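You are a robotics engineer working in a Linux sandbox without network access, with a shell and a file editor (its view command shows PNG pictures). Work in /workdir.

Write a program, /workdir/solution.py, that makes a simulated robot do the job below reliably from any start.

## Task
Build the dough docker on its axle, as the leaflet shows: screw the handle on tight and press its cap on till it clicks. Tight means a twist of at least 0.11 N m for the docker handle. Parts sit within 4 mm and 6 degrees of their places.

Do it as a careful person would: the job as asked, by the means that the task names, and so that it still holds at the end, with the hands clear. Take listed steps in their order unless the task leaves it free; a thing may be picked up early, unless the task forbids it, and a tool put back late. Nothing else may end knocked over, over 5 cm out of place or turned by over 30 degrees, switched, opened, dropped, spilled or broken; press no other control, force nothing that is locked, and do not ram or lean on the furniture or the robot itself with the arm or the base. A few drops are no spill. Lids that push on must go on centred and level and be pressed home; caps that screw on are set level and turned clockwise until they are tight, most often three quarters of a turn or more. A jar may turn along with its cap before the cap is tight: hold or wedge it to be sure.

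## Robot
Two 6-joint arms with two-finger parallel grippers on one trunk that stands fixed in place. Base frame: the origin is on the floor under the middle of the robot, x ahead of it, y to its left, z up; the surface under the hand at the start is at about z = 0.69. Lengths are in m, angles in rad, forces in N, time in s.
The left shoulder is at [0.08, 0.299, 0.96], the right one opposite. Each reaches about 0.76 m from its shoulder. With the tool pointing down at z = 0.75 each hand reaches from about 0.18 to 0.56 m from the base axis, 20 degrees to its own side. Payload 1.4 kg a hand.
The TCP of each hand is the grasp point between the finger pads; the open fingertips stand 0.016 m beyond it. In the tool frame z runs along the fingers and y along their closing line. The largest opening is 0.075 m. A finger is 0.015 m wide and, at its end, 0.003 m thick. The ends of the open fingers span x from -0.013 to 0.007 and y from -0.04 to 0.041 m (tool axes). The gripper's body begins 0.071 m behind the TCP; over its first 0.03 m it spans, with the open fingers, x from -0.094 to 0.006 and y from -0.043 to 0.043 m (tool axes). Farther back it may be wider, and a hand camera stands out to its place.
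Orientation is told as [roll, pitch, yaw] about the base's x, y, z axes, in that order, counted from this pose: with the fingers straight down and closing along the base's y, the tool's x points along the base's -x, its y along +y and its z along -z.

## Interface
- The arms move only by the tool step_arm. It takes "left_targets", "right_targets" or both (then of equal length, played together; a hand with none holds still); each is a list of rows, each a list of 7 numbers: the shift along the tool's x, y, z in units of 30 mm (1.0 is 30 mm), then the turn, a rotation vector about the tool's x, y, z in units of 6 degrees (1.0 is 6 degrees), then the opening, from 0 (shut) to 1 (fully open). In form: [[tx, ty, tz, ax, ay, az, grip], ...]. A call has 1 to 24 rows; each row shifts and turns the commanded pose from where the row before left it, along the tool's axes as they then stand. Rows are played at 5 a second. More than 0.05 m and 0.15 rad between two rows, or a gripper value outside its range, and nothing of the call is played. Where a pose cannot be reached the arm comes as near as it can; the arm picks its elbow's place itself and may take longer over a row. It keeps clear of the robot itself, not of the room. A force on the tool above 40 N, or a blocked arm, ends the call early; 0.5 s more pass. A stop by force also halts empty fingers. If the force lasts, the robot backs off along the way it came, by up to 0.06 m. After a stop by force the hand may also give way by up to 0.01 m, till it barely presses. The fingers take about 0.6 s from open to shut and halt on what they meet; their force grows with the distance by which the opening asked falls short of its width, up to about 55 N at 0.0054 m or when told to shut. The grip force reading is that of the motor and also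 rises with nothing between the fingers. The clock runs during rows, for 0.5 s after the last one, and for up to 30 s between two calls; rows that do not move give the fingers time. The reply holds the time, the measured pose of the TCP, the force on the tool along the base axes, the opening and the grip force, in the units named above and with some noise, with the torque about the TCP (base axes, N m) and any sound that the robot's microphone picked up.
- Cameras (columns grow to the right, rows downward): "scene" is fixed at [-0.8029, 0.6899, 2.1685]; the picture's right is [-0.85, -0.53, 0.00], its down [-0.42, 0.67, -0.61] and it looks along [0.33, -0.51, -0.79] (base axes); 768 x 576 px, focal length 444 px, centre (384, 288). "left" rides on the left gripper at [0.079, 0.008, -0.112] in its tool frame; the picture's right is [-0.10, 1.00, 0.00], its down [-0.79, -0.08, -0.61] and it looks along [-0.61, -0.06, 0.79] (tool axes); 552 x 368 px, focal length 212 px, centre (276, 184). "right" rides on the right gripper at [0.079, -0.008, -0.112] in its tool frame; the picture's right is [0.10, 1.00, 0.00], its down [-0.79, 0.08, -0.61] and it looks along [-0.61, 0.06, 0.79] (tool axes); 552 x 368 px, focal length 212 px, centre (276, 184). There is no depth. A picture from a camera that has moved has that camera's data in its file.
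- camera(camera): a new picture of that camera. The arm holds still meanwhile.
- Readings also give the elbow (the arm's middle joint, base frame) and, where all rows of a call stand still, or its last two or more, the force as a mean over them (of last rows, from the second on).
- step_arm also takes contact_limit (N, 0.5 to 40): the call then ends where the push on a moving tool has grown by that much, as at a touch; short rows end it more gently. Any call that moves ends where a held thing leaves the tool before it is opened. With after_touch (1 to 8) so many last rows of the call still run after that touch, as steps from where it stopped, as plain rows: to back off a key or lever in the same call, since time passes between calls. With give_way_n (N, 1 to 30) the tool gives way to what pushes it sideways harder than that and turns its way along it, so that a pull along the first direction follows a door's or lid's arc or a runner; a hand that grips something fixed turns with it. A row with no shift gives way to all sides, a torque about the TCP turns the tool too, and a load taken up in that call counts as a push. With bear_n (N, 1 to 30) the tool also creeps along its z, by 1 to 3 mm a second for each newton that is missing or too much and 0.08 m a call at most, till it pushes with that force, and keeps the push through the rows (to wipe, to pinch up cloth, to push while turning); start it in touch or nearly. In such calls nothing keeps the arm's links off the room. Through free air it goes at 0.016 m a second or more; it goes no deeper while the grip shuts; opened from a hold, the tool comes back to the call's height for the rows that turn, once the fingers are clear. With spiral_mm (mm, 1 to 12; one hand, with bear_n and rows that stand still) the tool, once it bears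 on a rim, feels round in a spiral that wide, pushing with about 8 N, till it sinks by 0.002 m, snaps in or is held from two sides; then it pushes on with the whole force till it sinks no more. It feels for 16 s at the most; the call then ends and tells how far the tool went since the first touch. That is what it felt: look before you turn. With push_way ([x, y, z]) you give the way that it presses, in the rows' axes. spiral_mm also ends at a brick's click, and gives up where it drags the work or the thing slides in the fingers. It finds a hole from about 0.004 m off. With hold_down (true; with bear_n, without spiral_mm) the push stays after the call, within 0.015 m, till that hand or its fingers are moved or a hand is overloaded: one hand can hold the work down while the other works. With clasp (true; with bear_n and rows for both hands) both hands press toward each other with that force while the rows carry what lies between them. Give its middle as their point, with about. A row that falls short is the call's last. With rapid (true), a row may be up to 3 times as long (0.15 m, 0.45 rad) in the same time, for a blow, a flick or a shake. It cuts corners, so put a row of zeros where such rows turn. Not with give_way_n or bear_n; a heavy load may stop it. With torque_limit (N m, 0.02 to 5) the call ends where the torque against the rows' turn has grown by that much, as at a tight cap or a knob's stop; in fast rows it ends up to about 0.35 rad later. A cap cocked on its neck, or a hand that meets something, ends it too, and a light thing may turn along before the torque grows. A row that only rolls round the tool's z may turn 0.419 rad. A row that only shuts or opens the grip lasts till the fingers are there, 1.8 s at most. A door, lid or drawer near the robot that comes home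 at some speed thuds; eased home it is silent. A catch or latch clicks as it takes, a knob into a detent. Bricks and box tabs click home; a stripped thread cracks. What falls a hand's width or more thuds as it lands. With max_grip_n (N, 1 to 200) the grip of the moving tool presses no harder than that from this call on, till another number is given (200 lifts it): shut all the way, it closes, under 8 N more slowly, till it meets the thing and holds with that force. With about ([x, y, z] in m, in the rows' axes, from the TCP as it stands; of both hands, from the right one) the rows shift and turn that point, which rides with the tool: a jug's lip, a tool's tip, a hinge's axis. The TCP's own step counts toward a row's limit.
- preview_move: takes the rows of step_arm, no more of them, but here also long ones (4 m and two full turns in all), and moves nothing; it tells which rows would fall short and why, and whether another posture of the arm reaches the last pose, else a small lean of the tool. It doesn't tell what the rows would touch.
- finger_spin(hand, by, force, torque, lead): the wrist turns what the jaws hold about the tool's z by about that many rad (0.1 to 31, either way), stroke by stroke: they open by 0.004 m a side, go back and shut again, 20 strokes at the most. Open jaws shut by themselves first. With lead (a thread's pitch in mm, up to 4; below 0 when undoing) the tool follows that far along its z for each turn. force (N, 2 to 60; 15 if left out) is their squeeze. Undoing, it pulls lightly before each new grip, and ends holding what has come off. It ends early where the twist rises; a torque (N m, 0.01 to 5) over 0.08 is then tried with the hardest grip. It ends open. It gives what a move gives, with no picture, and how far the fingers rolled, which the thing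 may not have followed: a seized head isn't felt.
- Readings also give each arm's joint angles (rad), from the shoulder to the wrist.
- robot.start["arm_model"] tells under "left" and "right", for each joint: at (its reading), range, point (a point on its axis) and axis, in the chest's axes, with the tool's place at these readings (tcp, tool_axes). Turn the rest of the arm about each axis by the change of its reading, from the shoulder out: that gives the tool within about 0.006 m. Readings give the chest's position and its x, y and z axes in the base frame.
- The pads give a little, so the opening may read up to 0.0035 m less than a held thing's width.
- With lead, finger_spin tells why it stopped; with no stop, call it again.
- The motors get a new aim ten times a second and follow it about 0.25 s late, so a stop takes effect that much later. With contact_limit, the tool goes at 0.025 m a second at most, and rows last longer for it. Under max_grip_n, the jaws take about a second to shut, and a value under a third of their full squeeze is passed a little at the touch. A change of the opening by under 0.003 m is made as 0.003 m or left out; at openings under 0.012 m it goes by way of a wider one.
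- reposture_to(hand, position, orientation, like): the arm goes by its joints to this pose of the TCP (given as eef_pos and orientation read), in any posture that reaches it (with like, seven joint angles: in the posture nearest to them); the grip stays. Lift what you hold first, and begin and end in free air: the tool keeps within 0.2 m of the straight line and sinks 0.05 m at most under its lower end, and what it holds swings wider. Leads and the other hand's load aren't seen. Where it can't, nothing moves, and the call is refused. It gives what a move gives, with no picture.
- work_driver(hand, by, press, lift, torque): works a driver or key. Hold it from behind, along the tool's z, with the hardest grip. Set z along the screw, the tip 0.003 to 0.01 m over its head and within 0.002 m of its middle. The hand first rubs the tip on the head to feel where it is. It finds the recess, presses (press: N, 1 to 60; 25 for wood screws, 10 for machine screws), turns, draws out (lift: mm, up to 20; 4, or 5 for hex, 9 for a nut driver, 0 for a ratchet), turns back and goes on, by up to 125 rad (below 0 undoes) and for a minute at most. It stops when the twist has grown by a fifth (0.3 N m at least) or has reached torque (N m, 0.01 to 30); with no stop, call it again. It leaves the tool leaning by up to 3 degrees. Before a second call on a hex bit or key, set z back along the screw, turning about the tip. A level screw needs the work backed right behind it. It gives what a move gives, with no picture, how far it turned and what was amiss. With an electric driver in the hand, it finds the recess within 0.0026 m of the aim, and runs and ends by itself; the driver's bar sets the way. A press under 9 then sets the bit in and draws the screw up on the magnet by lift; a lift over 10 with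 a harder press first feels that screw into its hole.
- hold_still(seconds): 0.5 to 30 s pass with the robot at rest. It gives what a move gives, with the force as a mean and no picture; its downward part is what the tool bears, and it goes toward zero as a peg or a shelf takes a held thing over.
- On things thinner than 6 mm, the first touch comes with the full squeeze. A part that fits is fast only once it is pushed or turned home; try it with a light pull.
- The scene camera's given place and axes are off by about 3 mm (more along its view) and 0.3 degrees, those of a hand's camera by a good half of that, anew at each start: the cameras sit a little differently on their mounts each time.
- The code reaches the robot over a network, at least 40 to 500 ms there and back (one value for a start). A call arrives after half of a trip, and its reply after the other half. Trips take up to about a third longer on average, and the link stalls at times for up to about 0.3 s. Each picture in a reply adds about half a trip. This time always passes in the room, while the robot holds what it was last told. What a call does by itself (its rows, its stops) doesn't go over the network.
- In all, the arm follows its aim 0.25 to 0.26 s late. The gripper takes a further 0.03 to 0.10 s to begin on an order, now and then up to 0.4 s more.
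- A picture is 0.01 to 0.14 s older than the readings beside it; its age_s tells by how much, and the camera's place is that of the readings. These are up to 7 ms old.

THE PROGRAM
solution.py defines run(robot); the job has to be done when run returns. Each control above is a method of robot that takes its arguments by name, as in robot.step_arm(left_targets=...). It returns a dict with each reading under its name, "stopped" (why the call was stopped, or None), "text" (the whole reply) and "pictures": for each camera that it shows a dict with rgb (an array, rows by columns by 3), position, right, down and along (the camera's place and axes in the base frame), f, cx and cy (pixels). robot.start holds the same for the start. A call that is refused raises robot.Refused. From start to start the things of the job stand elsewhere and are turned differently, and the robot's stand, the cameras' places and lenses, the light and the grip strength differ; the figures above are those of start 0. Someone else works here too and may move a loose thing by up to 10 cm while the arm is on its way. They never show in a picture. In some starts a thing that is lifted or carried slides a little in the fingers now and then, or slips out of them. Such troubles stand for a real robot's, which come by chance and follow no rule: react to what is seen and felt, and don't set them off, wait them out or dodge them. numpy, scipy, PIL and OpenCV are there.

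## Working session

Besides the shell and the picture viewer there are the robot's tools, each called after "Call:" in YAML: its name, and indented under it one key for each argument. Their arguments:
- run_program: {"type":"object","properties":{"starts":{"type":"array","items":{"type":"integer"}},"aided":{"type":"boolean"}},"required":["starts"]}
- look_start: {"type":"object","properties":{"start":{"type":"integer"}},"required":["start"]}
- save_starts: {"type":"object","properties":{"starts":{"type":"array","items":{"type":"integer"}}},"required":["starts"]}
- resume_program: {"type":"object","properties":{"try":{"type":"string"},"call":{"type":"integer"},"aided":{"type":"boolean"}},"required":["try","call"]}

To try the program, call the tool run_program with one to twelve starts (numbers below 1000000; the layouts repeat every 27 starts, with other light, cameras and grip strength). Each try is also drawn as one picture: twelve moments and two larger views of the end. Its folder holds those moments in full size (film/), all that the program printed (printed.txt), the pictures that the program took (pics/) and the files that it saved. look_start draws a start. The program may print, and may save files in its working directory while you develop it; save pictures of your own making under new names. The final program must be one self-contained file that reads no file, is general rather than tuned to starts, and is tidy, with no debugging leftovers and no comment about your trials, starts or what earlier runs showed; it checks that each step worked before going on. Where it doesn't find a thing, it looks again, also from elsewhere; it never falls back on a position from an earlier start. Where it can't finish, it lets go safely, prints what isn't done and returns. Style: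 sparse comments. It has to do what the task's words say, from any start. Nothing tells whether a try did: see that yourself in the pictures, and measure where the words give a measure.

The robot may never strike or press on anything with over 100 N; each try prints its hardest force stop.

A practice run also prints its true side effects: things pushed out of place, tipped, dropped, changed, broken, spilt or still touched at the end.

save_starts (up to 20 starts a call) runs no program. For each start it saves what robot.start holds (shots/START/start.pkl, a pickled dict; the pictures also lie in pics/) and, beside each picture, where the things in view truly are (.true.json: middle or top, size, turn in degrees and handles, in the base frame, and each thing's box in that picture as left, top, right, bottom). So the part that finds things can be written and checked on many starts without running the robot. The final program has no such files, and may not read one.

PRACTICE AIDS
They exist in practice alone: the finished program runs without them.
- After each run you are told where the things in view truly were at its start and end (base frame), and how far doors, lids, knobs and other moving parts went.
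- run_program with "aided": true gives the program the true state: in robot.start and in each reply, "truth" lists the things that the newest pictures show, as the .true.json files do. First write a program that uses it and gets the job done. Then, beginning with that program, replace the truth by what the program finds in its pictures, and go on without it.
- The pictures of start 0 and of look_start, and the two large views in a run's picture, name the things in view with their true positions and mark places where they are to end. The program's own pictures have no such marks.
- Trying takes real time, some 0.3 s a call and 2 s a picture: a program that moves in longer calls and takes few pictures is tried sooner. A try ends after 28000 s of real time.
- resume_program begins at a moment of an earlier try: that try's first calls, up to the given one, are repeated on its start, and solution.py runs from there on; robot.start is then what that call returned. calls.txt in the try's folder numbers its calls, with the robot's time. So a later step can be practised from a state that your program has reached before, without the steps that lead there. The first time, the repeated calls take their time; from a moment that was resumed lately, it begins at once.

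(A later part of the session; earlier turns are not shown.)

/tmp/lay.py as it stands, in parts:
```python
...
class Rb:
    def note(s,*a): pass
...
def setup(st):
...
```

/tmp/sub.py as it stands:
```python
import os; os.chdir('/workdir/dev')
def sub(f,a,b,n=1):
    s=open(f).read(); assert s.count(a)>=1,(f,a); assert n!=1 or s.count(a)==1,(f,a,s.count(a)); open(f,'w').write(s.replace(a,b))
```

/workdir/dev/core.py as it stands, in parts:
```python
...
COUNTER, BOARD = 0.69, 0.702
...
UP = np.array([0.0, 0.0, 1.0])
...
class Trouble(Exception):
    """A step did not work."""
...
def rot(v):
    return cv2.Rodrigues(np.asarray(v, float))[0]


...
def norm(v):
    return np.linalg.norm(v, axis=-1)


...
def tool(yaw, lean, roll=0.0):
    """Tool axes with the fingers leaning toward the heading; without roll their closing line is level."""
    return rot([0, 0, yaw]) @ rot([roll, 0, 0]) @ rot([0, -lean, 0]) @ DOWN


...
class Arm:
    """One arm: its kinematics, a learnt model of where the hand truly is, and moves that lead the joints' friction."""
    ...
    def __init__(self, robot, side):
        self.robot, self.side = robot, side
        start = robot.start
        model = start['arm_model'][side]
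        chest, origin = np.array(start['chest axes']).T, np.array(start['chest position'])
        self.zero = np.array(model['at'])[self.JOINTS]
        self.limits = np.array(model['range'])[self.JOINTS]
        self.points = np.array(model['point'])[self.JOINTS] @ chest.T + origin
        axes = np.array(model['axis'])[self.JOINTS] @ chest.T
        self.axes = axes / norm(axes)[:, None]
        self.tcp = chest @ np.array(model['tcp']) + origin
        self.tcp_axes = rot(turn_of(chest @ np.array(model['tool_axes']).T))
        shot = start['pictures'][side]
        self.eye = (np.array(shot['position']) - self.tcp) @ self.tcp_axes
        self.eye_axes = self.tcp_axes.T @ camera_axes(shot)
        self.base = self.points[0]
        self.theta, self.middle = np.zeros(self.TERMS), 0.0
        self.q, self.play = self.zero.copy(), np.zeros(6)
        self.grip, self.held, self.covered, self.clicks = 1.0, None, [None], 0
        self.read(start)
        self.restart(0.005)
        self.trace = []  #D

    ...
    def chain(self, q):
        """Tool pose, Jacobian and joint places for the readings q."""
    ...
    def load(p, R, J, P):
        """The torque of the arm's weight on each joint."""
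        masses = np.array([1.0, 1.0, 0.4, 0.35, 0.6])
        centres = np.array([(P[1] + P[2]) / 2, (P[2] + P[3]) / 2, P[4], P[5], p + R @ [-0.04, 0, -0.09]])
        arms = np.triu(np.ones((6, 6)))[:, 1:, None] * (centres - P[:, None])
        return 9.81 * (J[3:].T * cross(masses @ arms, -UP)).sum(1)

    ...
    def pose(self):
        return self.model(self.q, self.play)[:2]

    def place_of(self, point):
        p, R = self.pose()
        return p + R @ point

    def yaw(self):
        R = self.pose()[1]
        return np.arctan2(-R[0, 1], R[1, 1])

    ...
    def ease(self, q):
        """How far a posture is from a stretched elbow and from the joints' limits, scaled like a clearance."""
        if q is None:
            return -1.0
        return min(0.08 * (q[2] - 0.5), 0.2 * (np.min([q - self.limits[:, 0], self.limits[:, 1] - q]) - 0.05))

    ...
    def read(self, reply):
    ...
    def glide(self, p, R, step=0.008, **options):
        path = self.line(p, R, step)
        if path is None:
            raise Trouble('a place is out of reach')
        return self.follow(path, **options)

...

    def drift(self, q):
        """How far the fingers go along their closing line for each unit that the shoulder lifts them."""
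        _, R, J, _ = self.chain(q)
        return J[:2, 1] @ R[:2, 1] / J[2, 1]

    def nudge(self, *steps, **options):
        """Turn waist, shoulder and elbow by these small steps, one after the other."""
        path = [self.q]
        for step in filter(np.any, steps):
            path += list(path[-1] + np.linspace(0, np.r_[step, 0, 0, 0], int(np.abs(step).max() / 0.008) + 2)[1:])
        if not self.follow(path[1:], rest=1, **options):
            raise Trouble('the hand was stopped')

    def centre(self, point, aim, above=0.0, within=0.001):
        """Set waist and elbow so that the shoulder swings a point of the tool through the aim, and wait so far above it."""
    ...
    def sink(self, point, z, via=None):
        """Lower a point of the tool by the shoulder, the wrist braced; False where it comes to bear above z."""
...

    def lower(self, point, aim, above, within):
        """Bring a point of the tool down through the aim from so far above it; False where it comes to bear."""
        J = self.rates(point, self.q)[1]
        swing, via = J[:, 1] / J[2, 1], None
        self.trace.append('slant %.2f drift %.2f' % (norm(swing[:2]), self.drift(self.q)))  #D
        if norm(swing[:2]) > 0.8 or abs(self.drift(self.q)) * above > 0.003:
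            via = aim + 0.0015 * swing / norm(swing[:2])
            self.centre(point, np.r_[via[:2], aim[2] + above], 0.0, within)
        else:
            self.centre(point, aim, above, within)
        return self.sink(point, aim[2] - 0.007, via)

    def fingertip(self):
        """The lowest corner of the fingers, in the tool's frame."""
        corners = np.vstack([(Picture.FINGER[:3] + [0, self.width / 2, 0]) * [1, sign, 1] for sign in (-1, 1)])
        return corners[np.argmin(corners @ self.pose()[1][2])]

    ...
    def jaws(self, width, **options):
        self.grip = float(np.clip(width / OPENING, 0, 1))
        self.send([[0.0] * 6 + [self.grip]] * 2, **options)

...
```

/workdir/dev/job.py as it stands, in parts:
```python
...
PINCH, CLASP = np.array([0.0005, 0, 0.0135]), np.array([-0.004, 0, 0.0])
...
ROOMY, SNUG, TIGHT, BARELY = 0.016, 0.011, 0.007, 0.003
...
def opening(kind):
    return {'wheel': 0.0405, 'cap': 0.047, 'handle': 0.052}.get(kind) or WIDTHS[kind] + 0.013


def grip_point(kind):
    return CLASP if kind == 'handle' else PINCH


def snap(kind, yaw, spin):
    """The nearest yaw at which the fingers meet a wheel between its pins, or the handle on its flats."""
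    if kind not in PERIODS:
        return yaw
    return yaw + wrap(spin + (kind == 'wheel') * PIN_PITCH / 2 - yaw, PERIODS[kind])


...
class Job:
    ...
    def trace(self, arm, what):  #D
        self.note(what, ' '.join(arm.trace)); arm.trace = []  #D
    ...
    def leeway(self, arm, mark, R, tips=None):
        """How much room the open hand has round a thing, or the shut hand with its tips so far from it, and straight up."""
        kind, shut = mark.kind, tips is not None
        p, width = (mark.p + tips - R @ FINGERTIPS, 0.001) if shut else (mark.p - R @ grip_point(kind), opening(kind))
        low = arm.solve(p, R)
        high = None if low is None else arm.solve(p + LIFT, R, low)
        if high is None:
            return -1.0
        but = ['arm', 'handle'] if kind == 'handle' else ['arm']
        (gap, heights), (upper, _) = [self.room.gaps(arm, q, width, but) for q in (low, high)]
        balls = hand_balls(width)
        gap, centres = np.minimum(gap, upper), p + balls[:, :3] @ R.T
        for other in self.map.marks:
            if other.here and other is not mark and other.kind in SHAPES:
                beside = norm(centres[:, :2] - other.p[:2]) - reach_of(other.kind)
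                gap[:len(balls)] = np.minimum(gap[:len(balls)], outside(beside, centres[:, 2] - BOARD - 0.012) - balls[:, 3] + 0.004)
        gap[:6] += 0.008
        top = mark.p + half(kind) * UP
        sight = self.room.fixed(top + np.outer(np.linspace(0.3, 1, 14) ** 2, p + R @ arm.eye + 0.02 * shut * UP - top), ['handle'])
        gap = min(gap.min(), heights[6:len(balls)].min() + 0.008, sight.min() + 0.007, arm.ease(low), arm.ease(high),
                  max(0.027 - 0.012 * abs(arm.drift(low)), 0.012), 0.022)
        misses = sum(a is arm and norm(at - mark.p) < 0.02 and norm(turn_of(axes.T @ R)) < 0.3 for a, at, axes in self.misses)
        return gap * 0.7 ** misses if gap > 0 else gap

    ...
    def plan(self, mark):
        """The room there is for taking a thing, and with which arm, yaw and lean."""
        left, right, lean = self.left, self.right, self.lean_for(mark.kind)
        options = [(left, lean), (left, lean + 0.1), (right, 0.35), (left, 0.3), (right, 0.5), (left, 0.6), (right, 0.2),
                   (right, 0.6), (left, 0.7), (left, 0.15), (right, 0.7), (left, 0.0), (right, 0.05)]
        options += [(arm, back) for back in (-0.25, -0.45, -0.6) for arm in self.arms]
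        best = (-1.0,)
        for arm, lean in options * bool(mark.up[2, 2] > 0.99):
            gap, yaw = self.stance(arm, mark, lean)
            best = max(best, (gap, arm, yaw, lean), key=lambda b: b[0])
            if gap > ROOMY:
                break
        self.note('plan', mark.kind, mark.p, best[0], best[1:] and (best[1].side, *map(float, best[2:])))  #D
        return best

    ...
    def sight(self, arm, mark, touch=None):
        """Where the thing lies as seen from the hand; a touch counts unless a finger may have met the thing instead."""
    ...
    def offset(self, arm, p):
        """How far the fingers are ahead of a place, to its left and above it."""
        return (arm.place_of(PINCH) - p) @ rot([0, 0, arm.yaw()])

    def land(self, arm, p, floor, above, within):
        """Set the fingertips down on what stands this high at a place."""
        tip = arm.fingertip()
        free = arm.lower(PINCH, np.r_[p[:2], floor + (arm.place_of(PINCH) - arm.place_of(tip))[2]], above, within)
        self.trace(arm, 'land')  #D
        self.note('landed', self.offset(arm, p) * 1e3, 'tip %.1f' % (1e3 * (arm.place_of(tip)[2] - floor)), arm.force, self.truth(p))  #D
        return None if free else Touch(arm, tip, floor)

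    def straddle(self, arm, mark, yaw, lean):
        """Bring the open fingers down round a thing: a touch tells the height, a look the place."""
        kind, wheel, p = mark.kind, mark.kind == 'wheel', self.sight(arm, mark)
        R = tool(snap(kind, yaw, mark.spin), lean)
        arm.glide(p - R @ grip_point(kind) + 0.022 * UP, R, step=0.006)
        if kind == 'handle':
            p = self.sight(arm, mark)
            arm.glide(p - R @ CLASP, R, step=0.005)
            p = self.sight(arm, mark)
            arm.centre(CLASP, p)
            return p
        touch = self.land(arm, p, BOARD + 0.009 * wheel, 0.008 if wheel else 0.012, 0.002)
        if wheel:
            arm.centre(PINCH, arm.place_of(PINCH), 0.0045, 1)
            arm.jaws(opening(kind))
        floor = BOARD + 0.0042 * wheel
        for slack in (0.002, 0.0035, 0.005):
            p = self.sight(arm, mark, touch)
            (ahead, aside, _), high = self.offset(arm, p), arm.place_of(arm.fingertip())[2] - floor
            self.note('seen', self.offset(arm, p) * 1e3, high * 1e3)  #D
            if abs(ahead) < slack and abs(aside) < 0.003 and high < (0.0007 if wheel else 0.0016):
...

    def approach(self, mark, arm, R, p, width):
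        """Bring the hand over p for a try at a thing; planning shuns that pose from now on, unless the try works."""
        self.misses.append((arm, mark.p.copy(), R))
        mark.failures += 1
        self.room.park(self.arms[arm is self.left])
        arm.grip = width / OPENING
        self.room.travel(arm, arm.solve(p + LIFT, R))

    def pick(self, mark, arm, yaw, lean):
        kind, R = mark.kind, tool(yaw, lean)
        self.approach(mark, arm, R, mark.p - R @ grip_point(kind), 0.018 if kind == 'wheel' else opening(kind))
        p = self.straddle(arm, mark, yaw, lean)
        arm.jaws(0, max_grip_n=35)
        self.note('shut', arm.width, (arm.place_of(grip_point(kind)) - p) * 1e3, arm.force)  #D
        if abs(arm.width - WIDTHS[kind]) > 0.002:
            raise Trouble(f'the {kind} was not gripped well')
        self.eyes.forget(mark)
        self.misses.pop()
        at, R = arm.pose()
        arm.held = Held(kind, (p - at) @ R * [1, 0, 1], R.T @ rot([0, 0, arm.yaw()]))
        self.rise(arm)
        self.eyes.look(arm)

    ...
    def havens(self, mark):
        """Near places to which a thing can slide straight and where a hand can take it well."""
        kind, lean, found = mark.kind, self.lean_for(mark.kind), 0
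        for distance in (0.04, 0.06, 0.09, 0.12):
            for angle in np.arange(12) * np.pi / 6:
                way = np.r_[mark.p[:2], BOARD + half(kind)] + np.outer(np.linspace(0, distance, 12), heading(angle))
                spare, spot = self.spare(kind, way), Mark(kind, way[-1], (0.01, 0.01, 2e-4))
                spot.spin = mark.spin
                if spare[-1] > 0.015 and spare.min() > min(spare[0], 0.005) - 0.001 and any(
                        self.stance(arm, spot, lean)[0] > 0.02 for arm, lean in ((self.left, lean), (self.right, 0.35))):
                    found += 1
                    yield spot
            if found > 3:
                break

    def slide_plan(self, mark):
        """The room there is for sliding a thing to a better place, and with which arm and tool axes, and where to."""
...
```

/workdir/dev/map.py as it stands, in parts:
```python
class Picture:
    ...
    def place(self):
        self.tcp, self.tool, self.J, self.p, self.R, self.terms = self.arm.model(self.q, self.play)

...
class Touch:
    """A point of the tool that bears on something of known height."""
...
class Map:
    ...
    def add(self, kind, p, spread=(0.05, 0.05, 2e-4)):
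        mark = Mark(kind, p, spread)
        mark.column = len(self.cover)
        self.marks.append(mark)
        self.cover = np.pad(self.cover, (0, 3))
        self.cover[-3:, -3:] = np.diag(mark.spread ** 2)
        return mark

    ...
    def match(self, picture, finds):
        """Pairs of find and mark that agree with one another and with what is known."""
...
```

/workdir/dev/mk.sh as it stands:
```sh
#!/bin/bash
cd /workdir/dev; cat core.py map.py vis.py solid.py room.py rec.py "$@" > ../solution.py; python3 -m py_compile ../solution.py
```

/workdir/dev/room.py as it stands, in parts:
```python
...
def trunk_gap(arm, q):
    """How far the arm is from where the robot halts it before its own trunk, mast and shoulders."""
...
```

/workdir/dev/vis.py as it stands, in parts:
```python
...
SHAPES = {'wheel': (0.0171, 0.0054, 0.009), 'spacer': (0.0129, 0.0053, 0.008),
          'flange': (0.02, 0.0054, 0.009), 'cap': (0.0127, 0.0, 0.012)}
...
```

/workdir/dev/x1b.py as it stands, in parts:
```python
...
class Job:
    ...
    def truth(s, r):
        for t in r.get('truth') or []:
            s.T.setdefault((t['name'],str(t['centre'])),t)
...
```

View /tmp/v147.png

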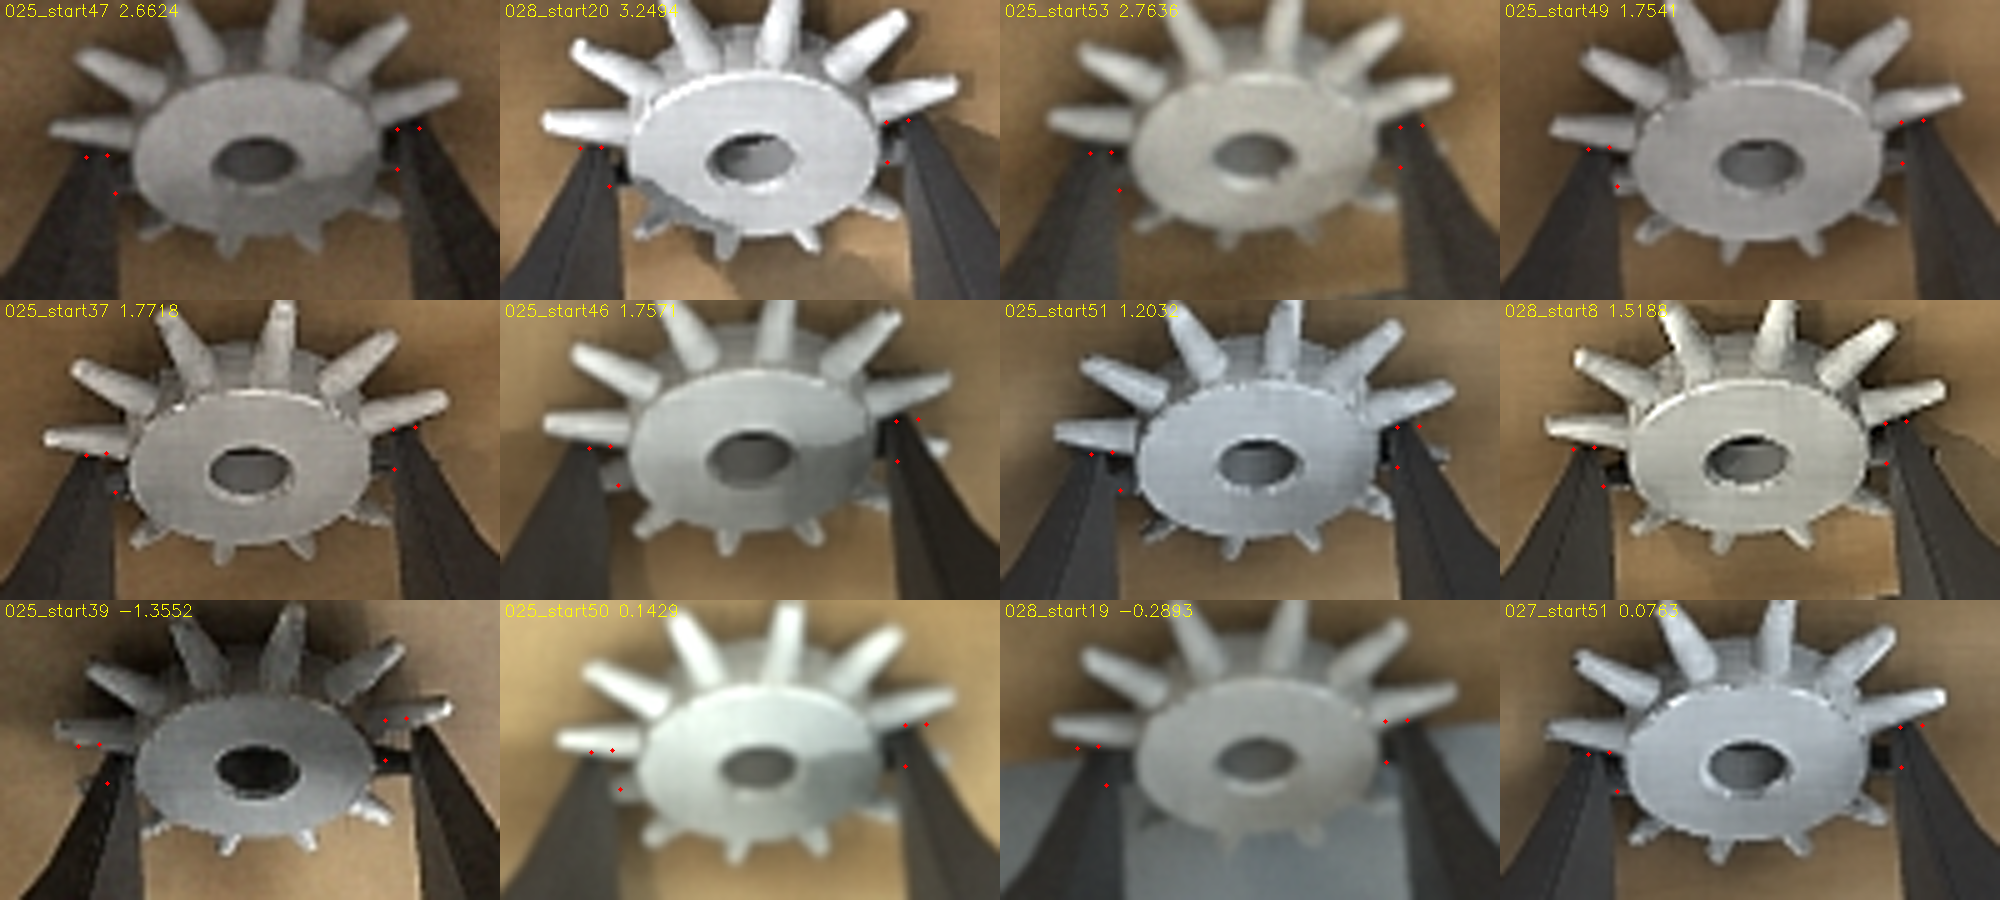

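```bash
cd /workdir; cat > /tmp/e61.py <<'E'
from sub import *
s=open('core.py').read()
a=s.index('    def lower(self'); b=s.index('    def fingertip(self):')
s=s[:a]+'''    def lower(self, point, aim, above, within, steep=True):
        """Bring a point of the tool down through the aim from so far above it; False where it comes to bear."""
        swing, via = self.swing(self.q), None
        self.trace.append('slant %.2f drift %.2f' % (norm(swing[:2]), swing[1]))  #D
        if steep and (norm(swing[:2]) > 1 or abs(swing[1]) * above > 0.004):
            via = aim + 0.0015 * rot([0, 0, self.yaw()]) @ swing / norm(swing[:2])
            self.centre(point, np.r_[via[:2], aim[2] + above], 0.0, within)
        else:
            self.centre(point, aim, above, within)
        return self.sink(point, aim[2] - 0.007, via)

'''+s[b:]
a=s.index('    def drift(self'); b=s.index('    def nudge(self')
s=s[:a]+'''    def swing(self, q):
        """How far the fingers go ahead, to their left and up for each unit that the shoulder lifts them."""
        _, R, J, _ = self.chain(q)
        return J[:3, 1] @ rot([0, 0, np.arctan2(-R[0, 1], R[1, 1])]) / J[2, 1]

'''+s[b:]
open('core.py','w').write(s)
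sub('core.py',"self.theta, self.middle = np.zeros(self.TERMS), 0.0","self.theta, self.middle, self.bite = np.zeros(self.TERMS), 0.0, 0.0007")
s=open('job.py').read()
a=s.index('    def land(self'); b=s.index('    def approach(self')
s=s[:a]+'''    def land(self, arm, p, floor, above, within, steep=True):
        """Set the fingertips down on what stands this high at a place."""
        tip = arm.fingertip()
        free = arm.lower(PINCH, np.r_[p[:2], floor + (arm.place_of(PINCH) - arm.place_of(tip))[2]], above, within, steep)
        self.trace(arm, 'land')  #D
        self.note('landed', self.offset(arm, p) * 1e3, 'tip %.1f' % (1e3 * (arm.place_of(tip)[2] - floor)), arm.force, self.truth(p))  #D
        return None if free else Touch(arm, tip, floor)

    def straddle(self, arm, mark, p):
        """Set the open fingers on the board either side of a thing: the touch tells the height, a look the place."""
        touch = self.land(arm, p, BOARD, 0.012, 0.002)
        for slack in (0.002, 0.0035, 0.005):
            p = self.sight(arm, mark, touch)
            (ahead, aside, _), high = self.offset(arm, p), arm.place_of(arm.fingertip())[2] - BOARD
            self.note('seen', self.offset(arm, p) * 1e3, high * 1e3)  #D
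            if abs(ahead) < slack and abs(aside) < 0.003 and high < 0.0016:
                break
            touch = self.land(arm, p, BOARD, 0.005 if abs(aside) < 0.004 else 0.012, 0.001)
        return p

    def wedge(self, arm, mark, p):
        """Feel for a wheel's top, then set the fingertips between its pins, which show where to aim from then on."""
        touch, floor = self.land(arm, p, BOARD + 0.009, 0.008, 0.002), BOARD + 0.0042
        arm.centre(PINCH, arm.place_of(PINCH), 0.0045, 1)
        arm.jaws(opening('wheel'))
        p, shift = self.sight(arm, mark, touch), 0.0
        for retry in (0.0015, -0.001, 0.003, 0.0):
            aim = p + rot([0, 0, arm.yaw()]) @ [arm.bite + shift, -0.003 * arm.swing(arm.q)[1], 0]
            self.land(arm, aim, floor, 0.008, 0.001, steep=False)
            p = self.sight(arm, mark)
            (ahead, aside, _), high = self.offset(arm, p), arm.place_of(arm.fingertip())[2] - floor
            self.note('seen', self.offset(arm, p) * 1e3, high * 1e3, 'aim', (arm.bite + shift) * 1e3)  #D
            if abs(ahead - 0.0015) < 0.004 and abs(aside) < 0.003 and high < 0.0008:
                arm.bite += 0.4 * (ahead - 0.0013 - arm.bite)
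                break
            if high < 0.0028:
                shift = retry
        return p

    def flank(self, arm, mark, p):
        """Bring the open fingers round the handle."""
        R = arm.pose()[1]
        arm.glide(self.sight(arm, mark) - R @ CLASP, R, step=0.005)
        p = self.sight(arm, mark)
        arm.centre(CLASP, p)
        return p

'''+s[b:]
open('job.py','w').write(s)
sub('job.py','''        p = self.straddle(arm, mark, yaw, lean)
''','''        p = self.sight(arm, mark)
        R = tool(snap(kind, yaw, mark.spin), lean)
        arm.glide(p - R @ grip_point(kind) + 0.022 * UP, R, step=0.006)
        p = {'wheel': self.wedge, 'handle': self.flank}.get(kind, self.straddle)(arm, mark, p)
        if kind in SHAPES and arm.place_of(arm.fingertip())[2] > BOARD + 0.007:
            raise Trouble(f'the fingers do not get down beside the {kind}')
''')
sub('job.py','''    def flank(self, arm, mark, p):
        """Bring the open fingers round the handle."""
        R = arm.pose()[1]
''','''    def flank(self, arm, mark, _):
        """Bring the open fingers round the handle."""
        R = arm.pose()[1]
''')
sub('job.py','''        gap = min(gap.min(), heights[6:len(balls)].min() + 0.008, sight.min() + 0.007, arm.ease(low), arm.ease(high),
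                  max(0.027 - 0.012 * abs(arm.drift(low)), 0.012), 0.022)
''','''        swing = arm.swing(low)
        gap = min(gap.min(), heights[6:len(balls)].min() + 0.008, sight.min() + 0.007, arm.ease(low), arm.ease(high),
                  max(0.027 - 0.012 * abs(swing[1]), 0.012), 0.022)
        if kind == 'wheel' and not shut:
            gap = min(gap, max(0.0645 - 0.05 * norm(swing[:2]), 0.008))
''')
sub('job.py','''        options = [(left, lean), (left, lean + 0.1), (right, 0.35), (left, 0.3), (right, 0.5), (left, 0.6), (right, 0.2),
                   (right, 0.6), (left, 0.7), (left, 0.15), (right, 0.7), (left, 0.0), (right, 0.05)]
        options += [(arm, back) for back in (-0.25, -0.45, -0.6) for arm in self.arms]
''','''        options = [(left, lean), (left, lean + 0.1), (right, 0.35), (left, 0.3), (right, 0.5), (left, 0.6), (right, 0.25),
                   (right, 0.6), (left, 0.7), (right, 0.7)]
        if mark.kind != 'wheel':
            options += [(arm, back) for back in (0.15, 0.0, -0.25, -0.45, -0.6) for arm in self.arms]
''')
sub('job.py',"(0.04, 0.06, 0.09, 0.12):","(0.04, 0.06, 0.09, 0.12, 0.15, 0.18):")
E
PYTHONPATH=/tmp python3 /tmp/e61.py; grep -n "def swing" dev/*.py | grep -v _v; cat /tmp/t44.py /tmp/lay.py
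```

```text
dev/core.py:313:    def swing(self, q):
dev/job.py:735:    def swing(self, grip, z, yaw, **options):
exec(open('/tmp/lay.py').read())
job=setup(12); arm=job.left
for m in job.map.marks:
    if m.kind in SHAPES: m.here=False
for lean in (-0.25,-0.45,-0.6):
    print(lean,[round(1e3*job.stance(arm,Mark('flange',[0.08+r,0.36,0.7065],(1,1,1)),lean)[0]) for r in np.arange(0.1,0.45,0.03)])
for kind in ('flange','wheel'):
  for x,y in ((0.175,0.25),(0.185,0.24),(0.185,0.35),(0.2,0.246),(0.2,0.344),(0.19,0.1),(0.22,0.3)):
        m=job.map.add(kind,[x,y,0.7065]); p=job.plan(m); s=''
        if p[0]<SNUG: q=job.slide_plan(m); s='slide %.4f'%q[0]+(' %s %s %s'%(q[1].side,q[2][:,2],q[3]) if q[1:] else '')
        m.here=False
        print(kind,x,y,'%.4f'%p[0],p[1:] and (p[1].side,round(float(p[2]),2),p[3]),s,flush=True)
for lean in (-0.25,-0.45,-0.6):
    arm.held=Held('wheel',PINCH,tool(0,lean).T); arm.q=arm.solve(*arm.held.carry(np.array([0.21,0.34,0.76]),0.3))
    t=time.time(); m,yaw=job.free_spot(arm); print(lean,m.p,yaw,time.time()-t)
import pickle,re,sys,glob,json,os,time
sys.path.insert(0,'/workdir/dev'); from replay import *
G=load(); globals().update({k:v for k,v in G.items() if k[0]!='_'})
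NM={'pin wheel':'wheel','spacer ring':'spacer','end flange':'flange','handle cap':'cap','docker handle':'handle'}
np.set_printoptions(precision=3,suppress=True,linewidth=200)
class Rb:
    def note(s,*a): pass
    def truth_near(s,p): return ''
def layout(st):
    T=[]
    for s in [k for k in range(200) if k%27==st]:
      for f in glob.glob(f'/workdir/shots/{s}/pics/*.true.json'):
        for t in json.load(open(f))['things']:
            if t['name'] in NM and all(norm(np.array(t['centre'])-u['centre'])>0.01 for u in T): T.append(t)
    fl=max([t['centre'] for t in T if t['name']=='end flange'],key=lambda c:c[1])
    return T,np.array([fl[0]+0.105,fl[1]-0.035,0.919])
def setup(st):
    rb=Rb(); rb.start=pickle.load(open(f'/workdir/shots/{st}/start.pkl','rb')); T,axle=layout(st)
    job=Job(rb)
    for a in job.arms: a.q=np.r_[-0.5,Room.TUCKED,1.57,0]
    for t in T:
        m=job.map.add(NM[t['name']],t['centre']); m.spin=np.radians(t['yaw']); m.tilt=t['tilt']
        if m.kind=='handle': job.room.posts['handle']=(m.p,0.018,BOARD+0.07)
    m=job.map.add('cap',np.r_[axle[:2]+[-0.032,-0.141],0.708]); m.tilt=0
    job.eyes.tip=job.map.add('tip',axle); job.room.block=job.map.add('block',np.r_[axle[:2],BLOCK]); job.room.posts['axle']=(axle,0.012,TIP)
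    return job
```

```bash
cd /workdir; sed -i 's/def swing(self, q)/def sweep(self, q)/; s/swing, via = self.swing(self.q), None/sweep, via = self.sweep(self.q), None/; s/norm(swing\[:2\])/norm(sweep[:2])/g; s/swing\[1\]/sweep[1]/g; s/@ swing \//@ sweep \//' dev/core.py; sed -i 's/arm\.swing(/arm.sweep(/g; s/swing = arm.sweep(low)/sweep = arm.sweep(low)/; s/abs(swing\[1\])/abs(sweep[1])/; s/norm(swing\[:2\])/norm(sweep[:2])/' dev/job.py; grep -n "swing\|sweep" dev/core.py dev/job.py | cut -c1-170; dev/mk.sh job.py; cat > /tmp/t54.py <<'E'
exec(open('/tmp/lay.py').read())
job=setup(12); arm=job.left
for m in job.map.marks:
    if m.kind in SHAPES: m.here=False
for kind in ('wheel',):
  for x,y in ((0.17,0.3),(0.175,0.25),(0.185,0.24),(0.185,0.35),(0.2,0.246),(0.2,0.344),(0.19,0.1),(0.22,0.3),(0.244,0.34),(0.236,0.251),(0.282,0.376),(0.246,0.465),(0.2,0.45),(0.2,-0.2)):
        t=time.time(); m=job.map.add(kind,[x,y,0.7065]); p=job.plan(m); s=''
        if p[0]<SNUG: q=job.slide_plan(m); s='slide %.4f'%q[0]+(' %s %s %s'%(q[1].side,q[2][:,2],q[3]) if q[1:] else '')
        m.here=False
        print(kind,x,y,'%.4f'%p[0],p[1:] and (p[1].side,round(float(p[2]),2),p[3]),s,'%.0fs'%(time.time()-t),flush=True)
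E
python3 /tmp/t54.py
```

```text
dev/core.py:139:        swing = q - [0, 0.7, 1.4, 0.8, 1.57, 0]
dev/core.py:140:        terms = np.array([np.full(6, 0.04), 0.01 * load, 0.002 * play * np.ones(6), 0.015 * swing, 0.01 * swing ** 2])
dev/core.py:313:    def sweep(self, q):
dev/core.py:327:        """Set waist and elbow so that the shoulder swings a point of the tool through the aim, and wait so far above it."""
dev/core.py:356:                # The shoulder's swing draws the point in; down to via the elbow makes up for that.
dev/core.py:368:        sweep, via = self.sweep(self.q), None
dev/core.py:369:        self.trace.append('slant %.2f drift %.2f' % (norm(sweep[:2]), sweep[1]))  #D
dev/core.py:370:        if steep and (norm(sweep[:2]) > 1 or abs(sweep[1]) * above > 0.004):
dev/core.py:371:            via = aim + 0.0015 * rot([0, 0, self.yaw()]) @ sweep / norm(sweep[:2])
dev/job.py:318:        sweep = arm.sweep(low)
dev/job.py:320:                  max(0.027 - 0.012 * abs(sweep[1]), 0.012), 0.022)
dev/job.py:322:            gap = min(gap, max(0.0645 - 0.05 * norm(sweep[:2]), 0.008))
dev/job.py:419:            aim = p + rot([0, 0, arm.yaw()]) @ [arm.bite + shift, -0.003 * arm.sweep(arm.q)[1], 0]
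dev/job.py:735:    def swing(self, grip, z, yaw, **options):
dev/job.py:750:        self.swing(arm.held, arm.place_of(arm.held.p)[2] - 0.001, yaw - np.pi / 2, pressing=True, torque_limit=TWIST)
dev/job.py:776:            free = self.swing(grip, z, min(first - np.pi / 2, start - 0.3), pressing=True, torque_limit=TWIST)
dev/job.py:784:            self.swing(grip, z, snap('handle', first - np.pi / 4 + 0.15, arm.yaw()))
wheel 0.17 0.3 -0.0527 ('right', 1.83, 0.7) slide -0.0174 left [-0.582 -0.245 -0.775] [ 0.09  -0.156 -0.   ] 5s
wheel 0.175 0.25 -0.0452 ('right', 2.36, 0.5) slide -0.0018 left [-0.459  0.394 -0.796] [ 0.09  -0.156 -0.   ] 5s
wheel 0.185 0.24 -0.0422 ('right', 2.36, 0.7) slide 0.0055 left [-0.444  0.411 -0.796] [ 0.075 -0.13  -0.   ] 5s
wheel 0.185 0.35 -0.0432 ('left', 1.83, 0.38) slide 0.0220 left [-0.603 -0.049 -0.796] [ 0.09   0.156 -0.   ] 5s
wheel 0.2 0.246 -0.0272 ('right', 2.36, 0.7) slide 0.0120 left [-0.469 -0.355 -0.809] [ 0.156  0.09  -0.   ] 7s
wheel 0.2 0.344 -0.0352 ('left', -1.31, 0.3) slide 0.0220 left [-0.605 -0.003 -0.796] [ 0.09   0.156 -0.   ] 6s
wheel 0.19 0.1 -0.0211 ('right', 2.88, 0.7) slide 0.0220 left [-0.603 -0.188 -0.775] [ 0.078 -0.045 -0.   ] 6s
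wheel 0.22 0.3 -0.0144 ('right', 1.83, 0.7) slide 0.0206 left [-0.409 -0.164 -0.897] [ 0.13   0.075 -0.   ] 7s
wheel 0.244 0.34 0.0080 ('left', 1.31, 0.3) slide 0.0220 left [-0.342  0.029 -0.939] [ 0.104  0.06  -0.   ] 7s
wheel 0.236 0.251 0.0016 ('right', 1.83, 0.7) slide 0.0211 left [-0.335 -0.287 -0.897] [ 0.13   0.075 -0.   ] 7s
wheel 0.282 0.376 0.0085 ('left', -1.31, 0.3) slide 0.0220 left [ 0.  0. -1.] [ 0.078 -0.045 -0.   ] 6s
wheel 0.246 0.465 0.0118 ('left', -0.79, 0.3)  0s
wheel 0.2 0.45 -0.0096 ('left', -0.26, 0.3) slide 0.0218 left [-0.399 -0.188 -0.897] [ 0.12  0.   -0.  ] 5s
wheel 0.2 -0.2 -0.0205 ('left', -2.88, 0.6) slide 0.0210 left [-0.616 -0.471 -0.631] [ 0.06   0.104 -0.   ] 7s
```

```bash
cd /workdir; cat > /tmp/t55.py <<'E'
import pickle,sys,re,glob,numpy as np
sys.path.insert(0,'/workdir'); import solution as S
np.set_printoptions(precision=3,suppress=True,linewidth=200)
class R: pass
for d in sorted(glob.glob('/workdir/runs/02[5-9]_*')+glob.glob('/workdir/runs/03*')):
    L=None
    for l in open(d+'/notes.txt'):
        m=re.match(r"\[(\d+)\] TEXT step_arm (\w+) hand out of reach(.*)",l)
        if m and 'take that pose from this posture; short by 0.0 m' not in l:
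            L=L or pickle.load(open(d+'/log.pkl','rb')); r=R(); r.start=L[0][2]; arm=S.Arm(r,m.group(2)); arm.read(L[int(m.group(1))][2])
            p,Rr,_,P=arm.chain(arm.q)
            print(d[-11:],m.group(1),m.group(2),m.group(3)[40:150],'\n   q',arm.q,'p',p,'gap %.3f'%S.trunk_gap(arm,arm.q),'elbow',P[2],'wrist',P[3])
E
python3 /tmp/t55.py
```

```text
028_start12 507 right 14 (row 14: the arm would meet the robot's body; short by 0.006 m and 0.017 rad) 
   q [ 1.224  0.67   1.424  0.494  1.281 -0.426] p [0.207 0.197 0.873] gap 0.032 elbow [ 0.122 -0.127  1.167] wrist [0.205 0.101 1.097]
028_start39 506 right 11 (row 11: the arm would meet the robot's body; short by 0.008 m and 0.017 rad) 
   q [ 1.228  0.647  1.444  0.492  1.286 -0.43 ] p [0.205 0.194 0.877] gap 0.033 elbow [ 0.12  -0.131  1.171] wrist [0.202 0.097 1.101]
028_start39 679 left 9 (row 9: the arm would meet the robot's body; short by 0.005 m and 0.0 rad) | heard: thud 
   q [-0.387  0.761  2.142  0.986  1.492  0.066] p [0.18  0.332 0.781] gap 0.012 elbow [0.247 0.376 1.151] wrist [0.355 0.42  0.927]
```

```bash
cd /workdir; cat > /tmp/t56.py <<'E'
import pickle,sys,re,glob,numpy as np
np.set_printoptions(precision=3,suppress=True,linewidth=200)
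rows=[]
for d in sorted(glob.glob('/workdir/runs/02[78]_*')):
    L=pickle.load(open(d+'/log.pkl','rb'))
    for side in ('left','right'):
        c=[(r[side+'_joint angles'][0],i,np.array(r[side+'_joint angles']),np.array(r[side+'_elbow']),np.array(r[side+'_eef_pos'])) for i,(n,kw,r) in enumerate(L) if side+'_targets' in kw and side+'_joint angles' in r]
        b=max(c,key=lambda c:c[0]); rows.append((b[0],d[-11:],side)+b[1:])
for r in sorted(rows,key=lambda r:-r[0])[:16]: print(*r[1:])
E
python3 /tmp/t56.py
```

```text
028_start47 right 655 [ 1.283  0.487  0.     1.567  0.579  1.525 -0.12 ] [ 0.101 -0.162  1.193] [0.191 0.148 0.901]
028_start39 right 506 [ 1.229  0.648  0.     1.445  0.492  1.286 -0.429] [ 0.12  -0.131  1.171] [0.205 0.194 0.877]
028_start12 right 507 [ 1.225  0.67   0.     1.424  0.494  1.281 -0.426] [ 0.122 -0.127  1.167] [0.207 0.197 0.873]
027_start39 right 103 [ 1.222  1.288  0.     0.759  0.728  1.47  -0.279] [ 0.154 -0.043  1.033] [0.249 0.233 0.735]
027_start47 right 723 [ 1.206  1.182  0.     0.796  0.78   1.466 -0.316] [ 0.154 -0.053  1.06 ] [0.258 0.229 0.78 ]
028_start39 left 1215 [1.065 1.194 0.    0.92  0.356 1.522 0.016] [0.189 0.068 1.057] [ 0.354 -0.248  0.766]
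028_start46 right 1203 [1.038 0.398 0.    1.948 0.553 1.539 0.14 ] [ 0.122 -0.195  1.203] [0.23  0.012 0.832]
027_start46 right 595 [1.028 0.419 0.    1.922 0.569 1.532 0.131] [ 0.126 -0.191  1.201] [0.234 0.013 0.83 ]
027_start48 right 637 [ 1.019  1.141  0.     0.866  0.738  1.335 -0.641] [ 0.196 -0.078  1.07 ] [0.347 0.191 0.784]
/028_start8 right 51 [ 1.007  0.429  0.     1.915  0.642  1.478 -0.391] [ 0.129 -0.19   1.2  ] [ 0.245 -0.009  0.827]
027_start35 right 51 [ 1.005  0.442  0.     1.909  0.641  1.482 -0.387] [ 0.131 -0.188  1.199] [ 0.246 -0.009  0.825]
028_start35 right 51 [ 1.002  0.442  0.     1.915  0.637  1.48  -0.391] [ 0.132 -0.188  1.199] [ 0.247 -0.011  0.823]
027_start37 left 980 [ 0.944  0.768  0.     1.323  0.766  1.548 -0.04 ] [0.179 0.135 1.15 ] [ 0.334 -0.083  0.837]
027_start48 left 139 [0.942 1.22  0.    0.747 1.077 2.119 1.337] [0.218 0.083 1.051] [ 0.412 -0.099  0.773]
/028_start8 left 787 [ 0.93   0.712  0.     1.941  0.141  1.553 -0.028] [0.175 0.146 1.16 ] [ 0.298 -0.022  0.731]
028_start35 left 768 [ 0.929  0.571  0.     1.974  0.244  1.559 -0.023] [0.158 0.17  1.182] [ 0.294 -0.015  0.772]
```

```bash
cd /workdir; ls dev; wc -l dev/*.py solution.py; cat dev/mk.sh; cat dev/sum.sh
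```

```text
core.py
core_v2.py
core_v3.py
core_v5.py
core_v6.py
crops.py
e1.py
e2.py
e3.py
e4.py
harness.py
job.py
job_v1.py
job_v2.py
job_v3.py
job_v4.py
job_v5.py
job_v6.py
lib0.py
map.py
mk.sh
mont.py
pics.py
rec.py
replay.py
room.py
room_v3.py
solid.py
sum.sh
vis.py
vis0.py
vis1.py
vis_v3.py
x1.py
x1b.py
x2.py
x3.py
x4.py
x5.py
x6.py
x7.py
x8.py
   400 dev/core.py
   345 dev/core_v2.py
   369 dev/core_v3.py
   382 dev/core_v5.py
   388 dev/core_v6.py
    17 dev/crops.py
    21 dev/e1.py
    28 dev/e2.py
    43 dev/e3.py
    29 dev/e4.py
    47 dev/harness.py
   911 dev/job.py
   603 dev/job_v1.py
   661 dev/job_v2.py
   672 dev/job_v3.py
   754 dev/job_v4.py
   812 dev/job_v5.py
   901 dev/job_v6.py
    68 dev/lib0.py
   213 dev/map.py
    17 dev/mont.py
    15 dev/pics.py
    30 dev/rec.py
    34 dev/replay.py
   141 dev/room.py
   124 dev/room_v3.py
   114 dev/solid.py
   241 dev/vis.py
    95 dev/vis0.py
   201 dev/vis1.py
   240 dev/vis_v3.py
   132 dev/x1.py
   117 dev/x1b.py
    25 dev/x2.py
    95 dev/x3.py
    40 dev/x4.py
    28 dev/x5.py
    31 dev/x6.py
    25 dev/x7.py
    28 dev/x8.py
  2050 solution.py
 11487 total
#!/bin/bash
cd /workdir/dev; cat core.py map.py vis.py solid.py room.py rec.py "$@" > ../solution.py; python3 -m py_compile ../solution.py
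#!/bin/bash
for d in /workdir/runs/$1_start*; do echo "== $(basename $d) $(tail -1 $d/notes.txt | cut -c1-150)"; grep -h "TROUBLE\|DROPPED\|Error\|tipped\|slid \|STOP.*force\|crack\|thud" $d/notes.txt | sed 's/  */ /g' | cut -c1-${2:-130} | head -${3:-12}; done
```

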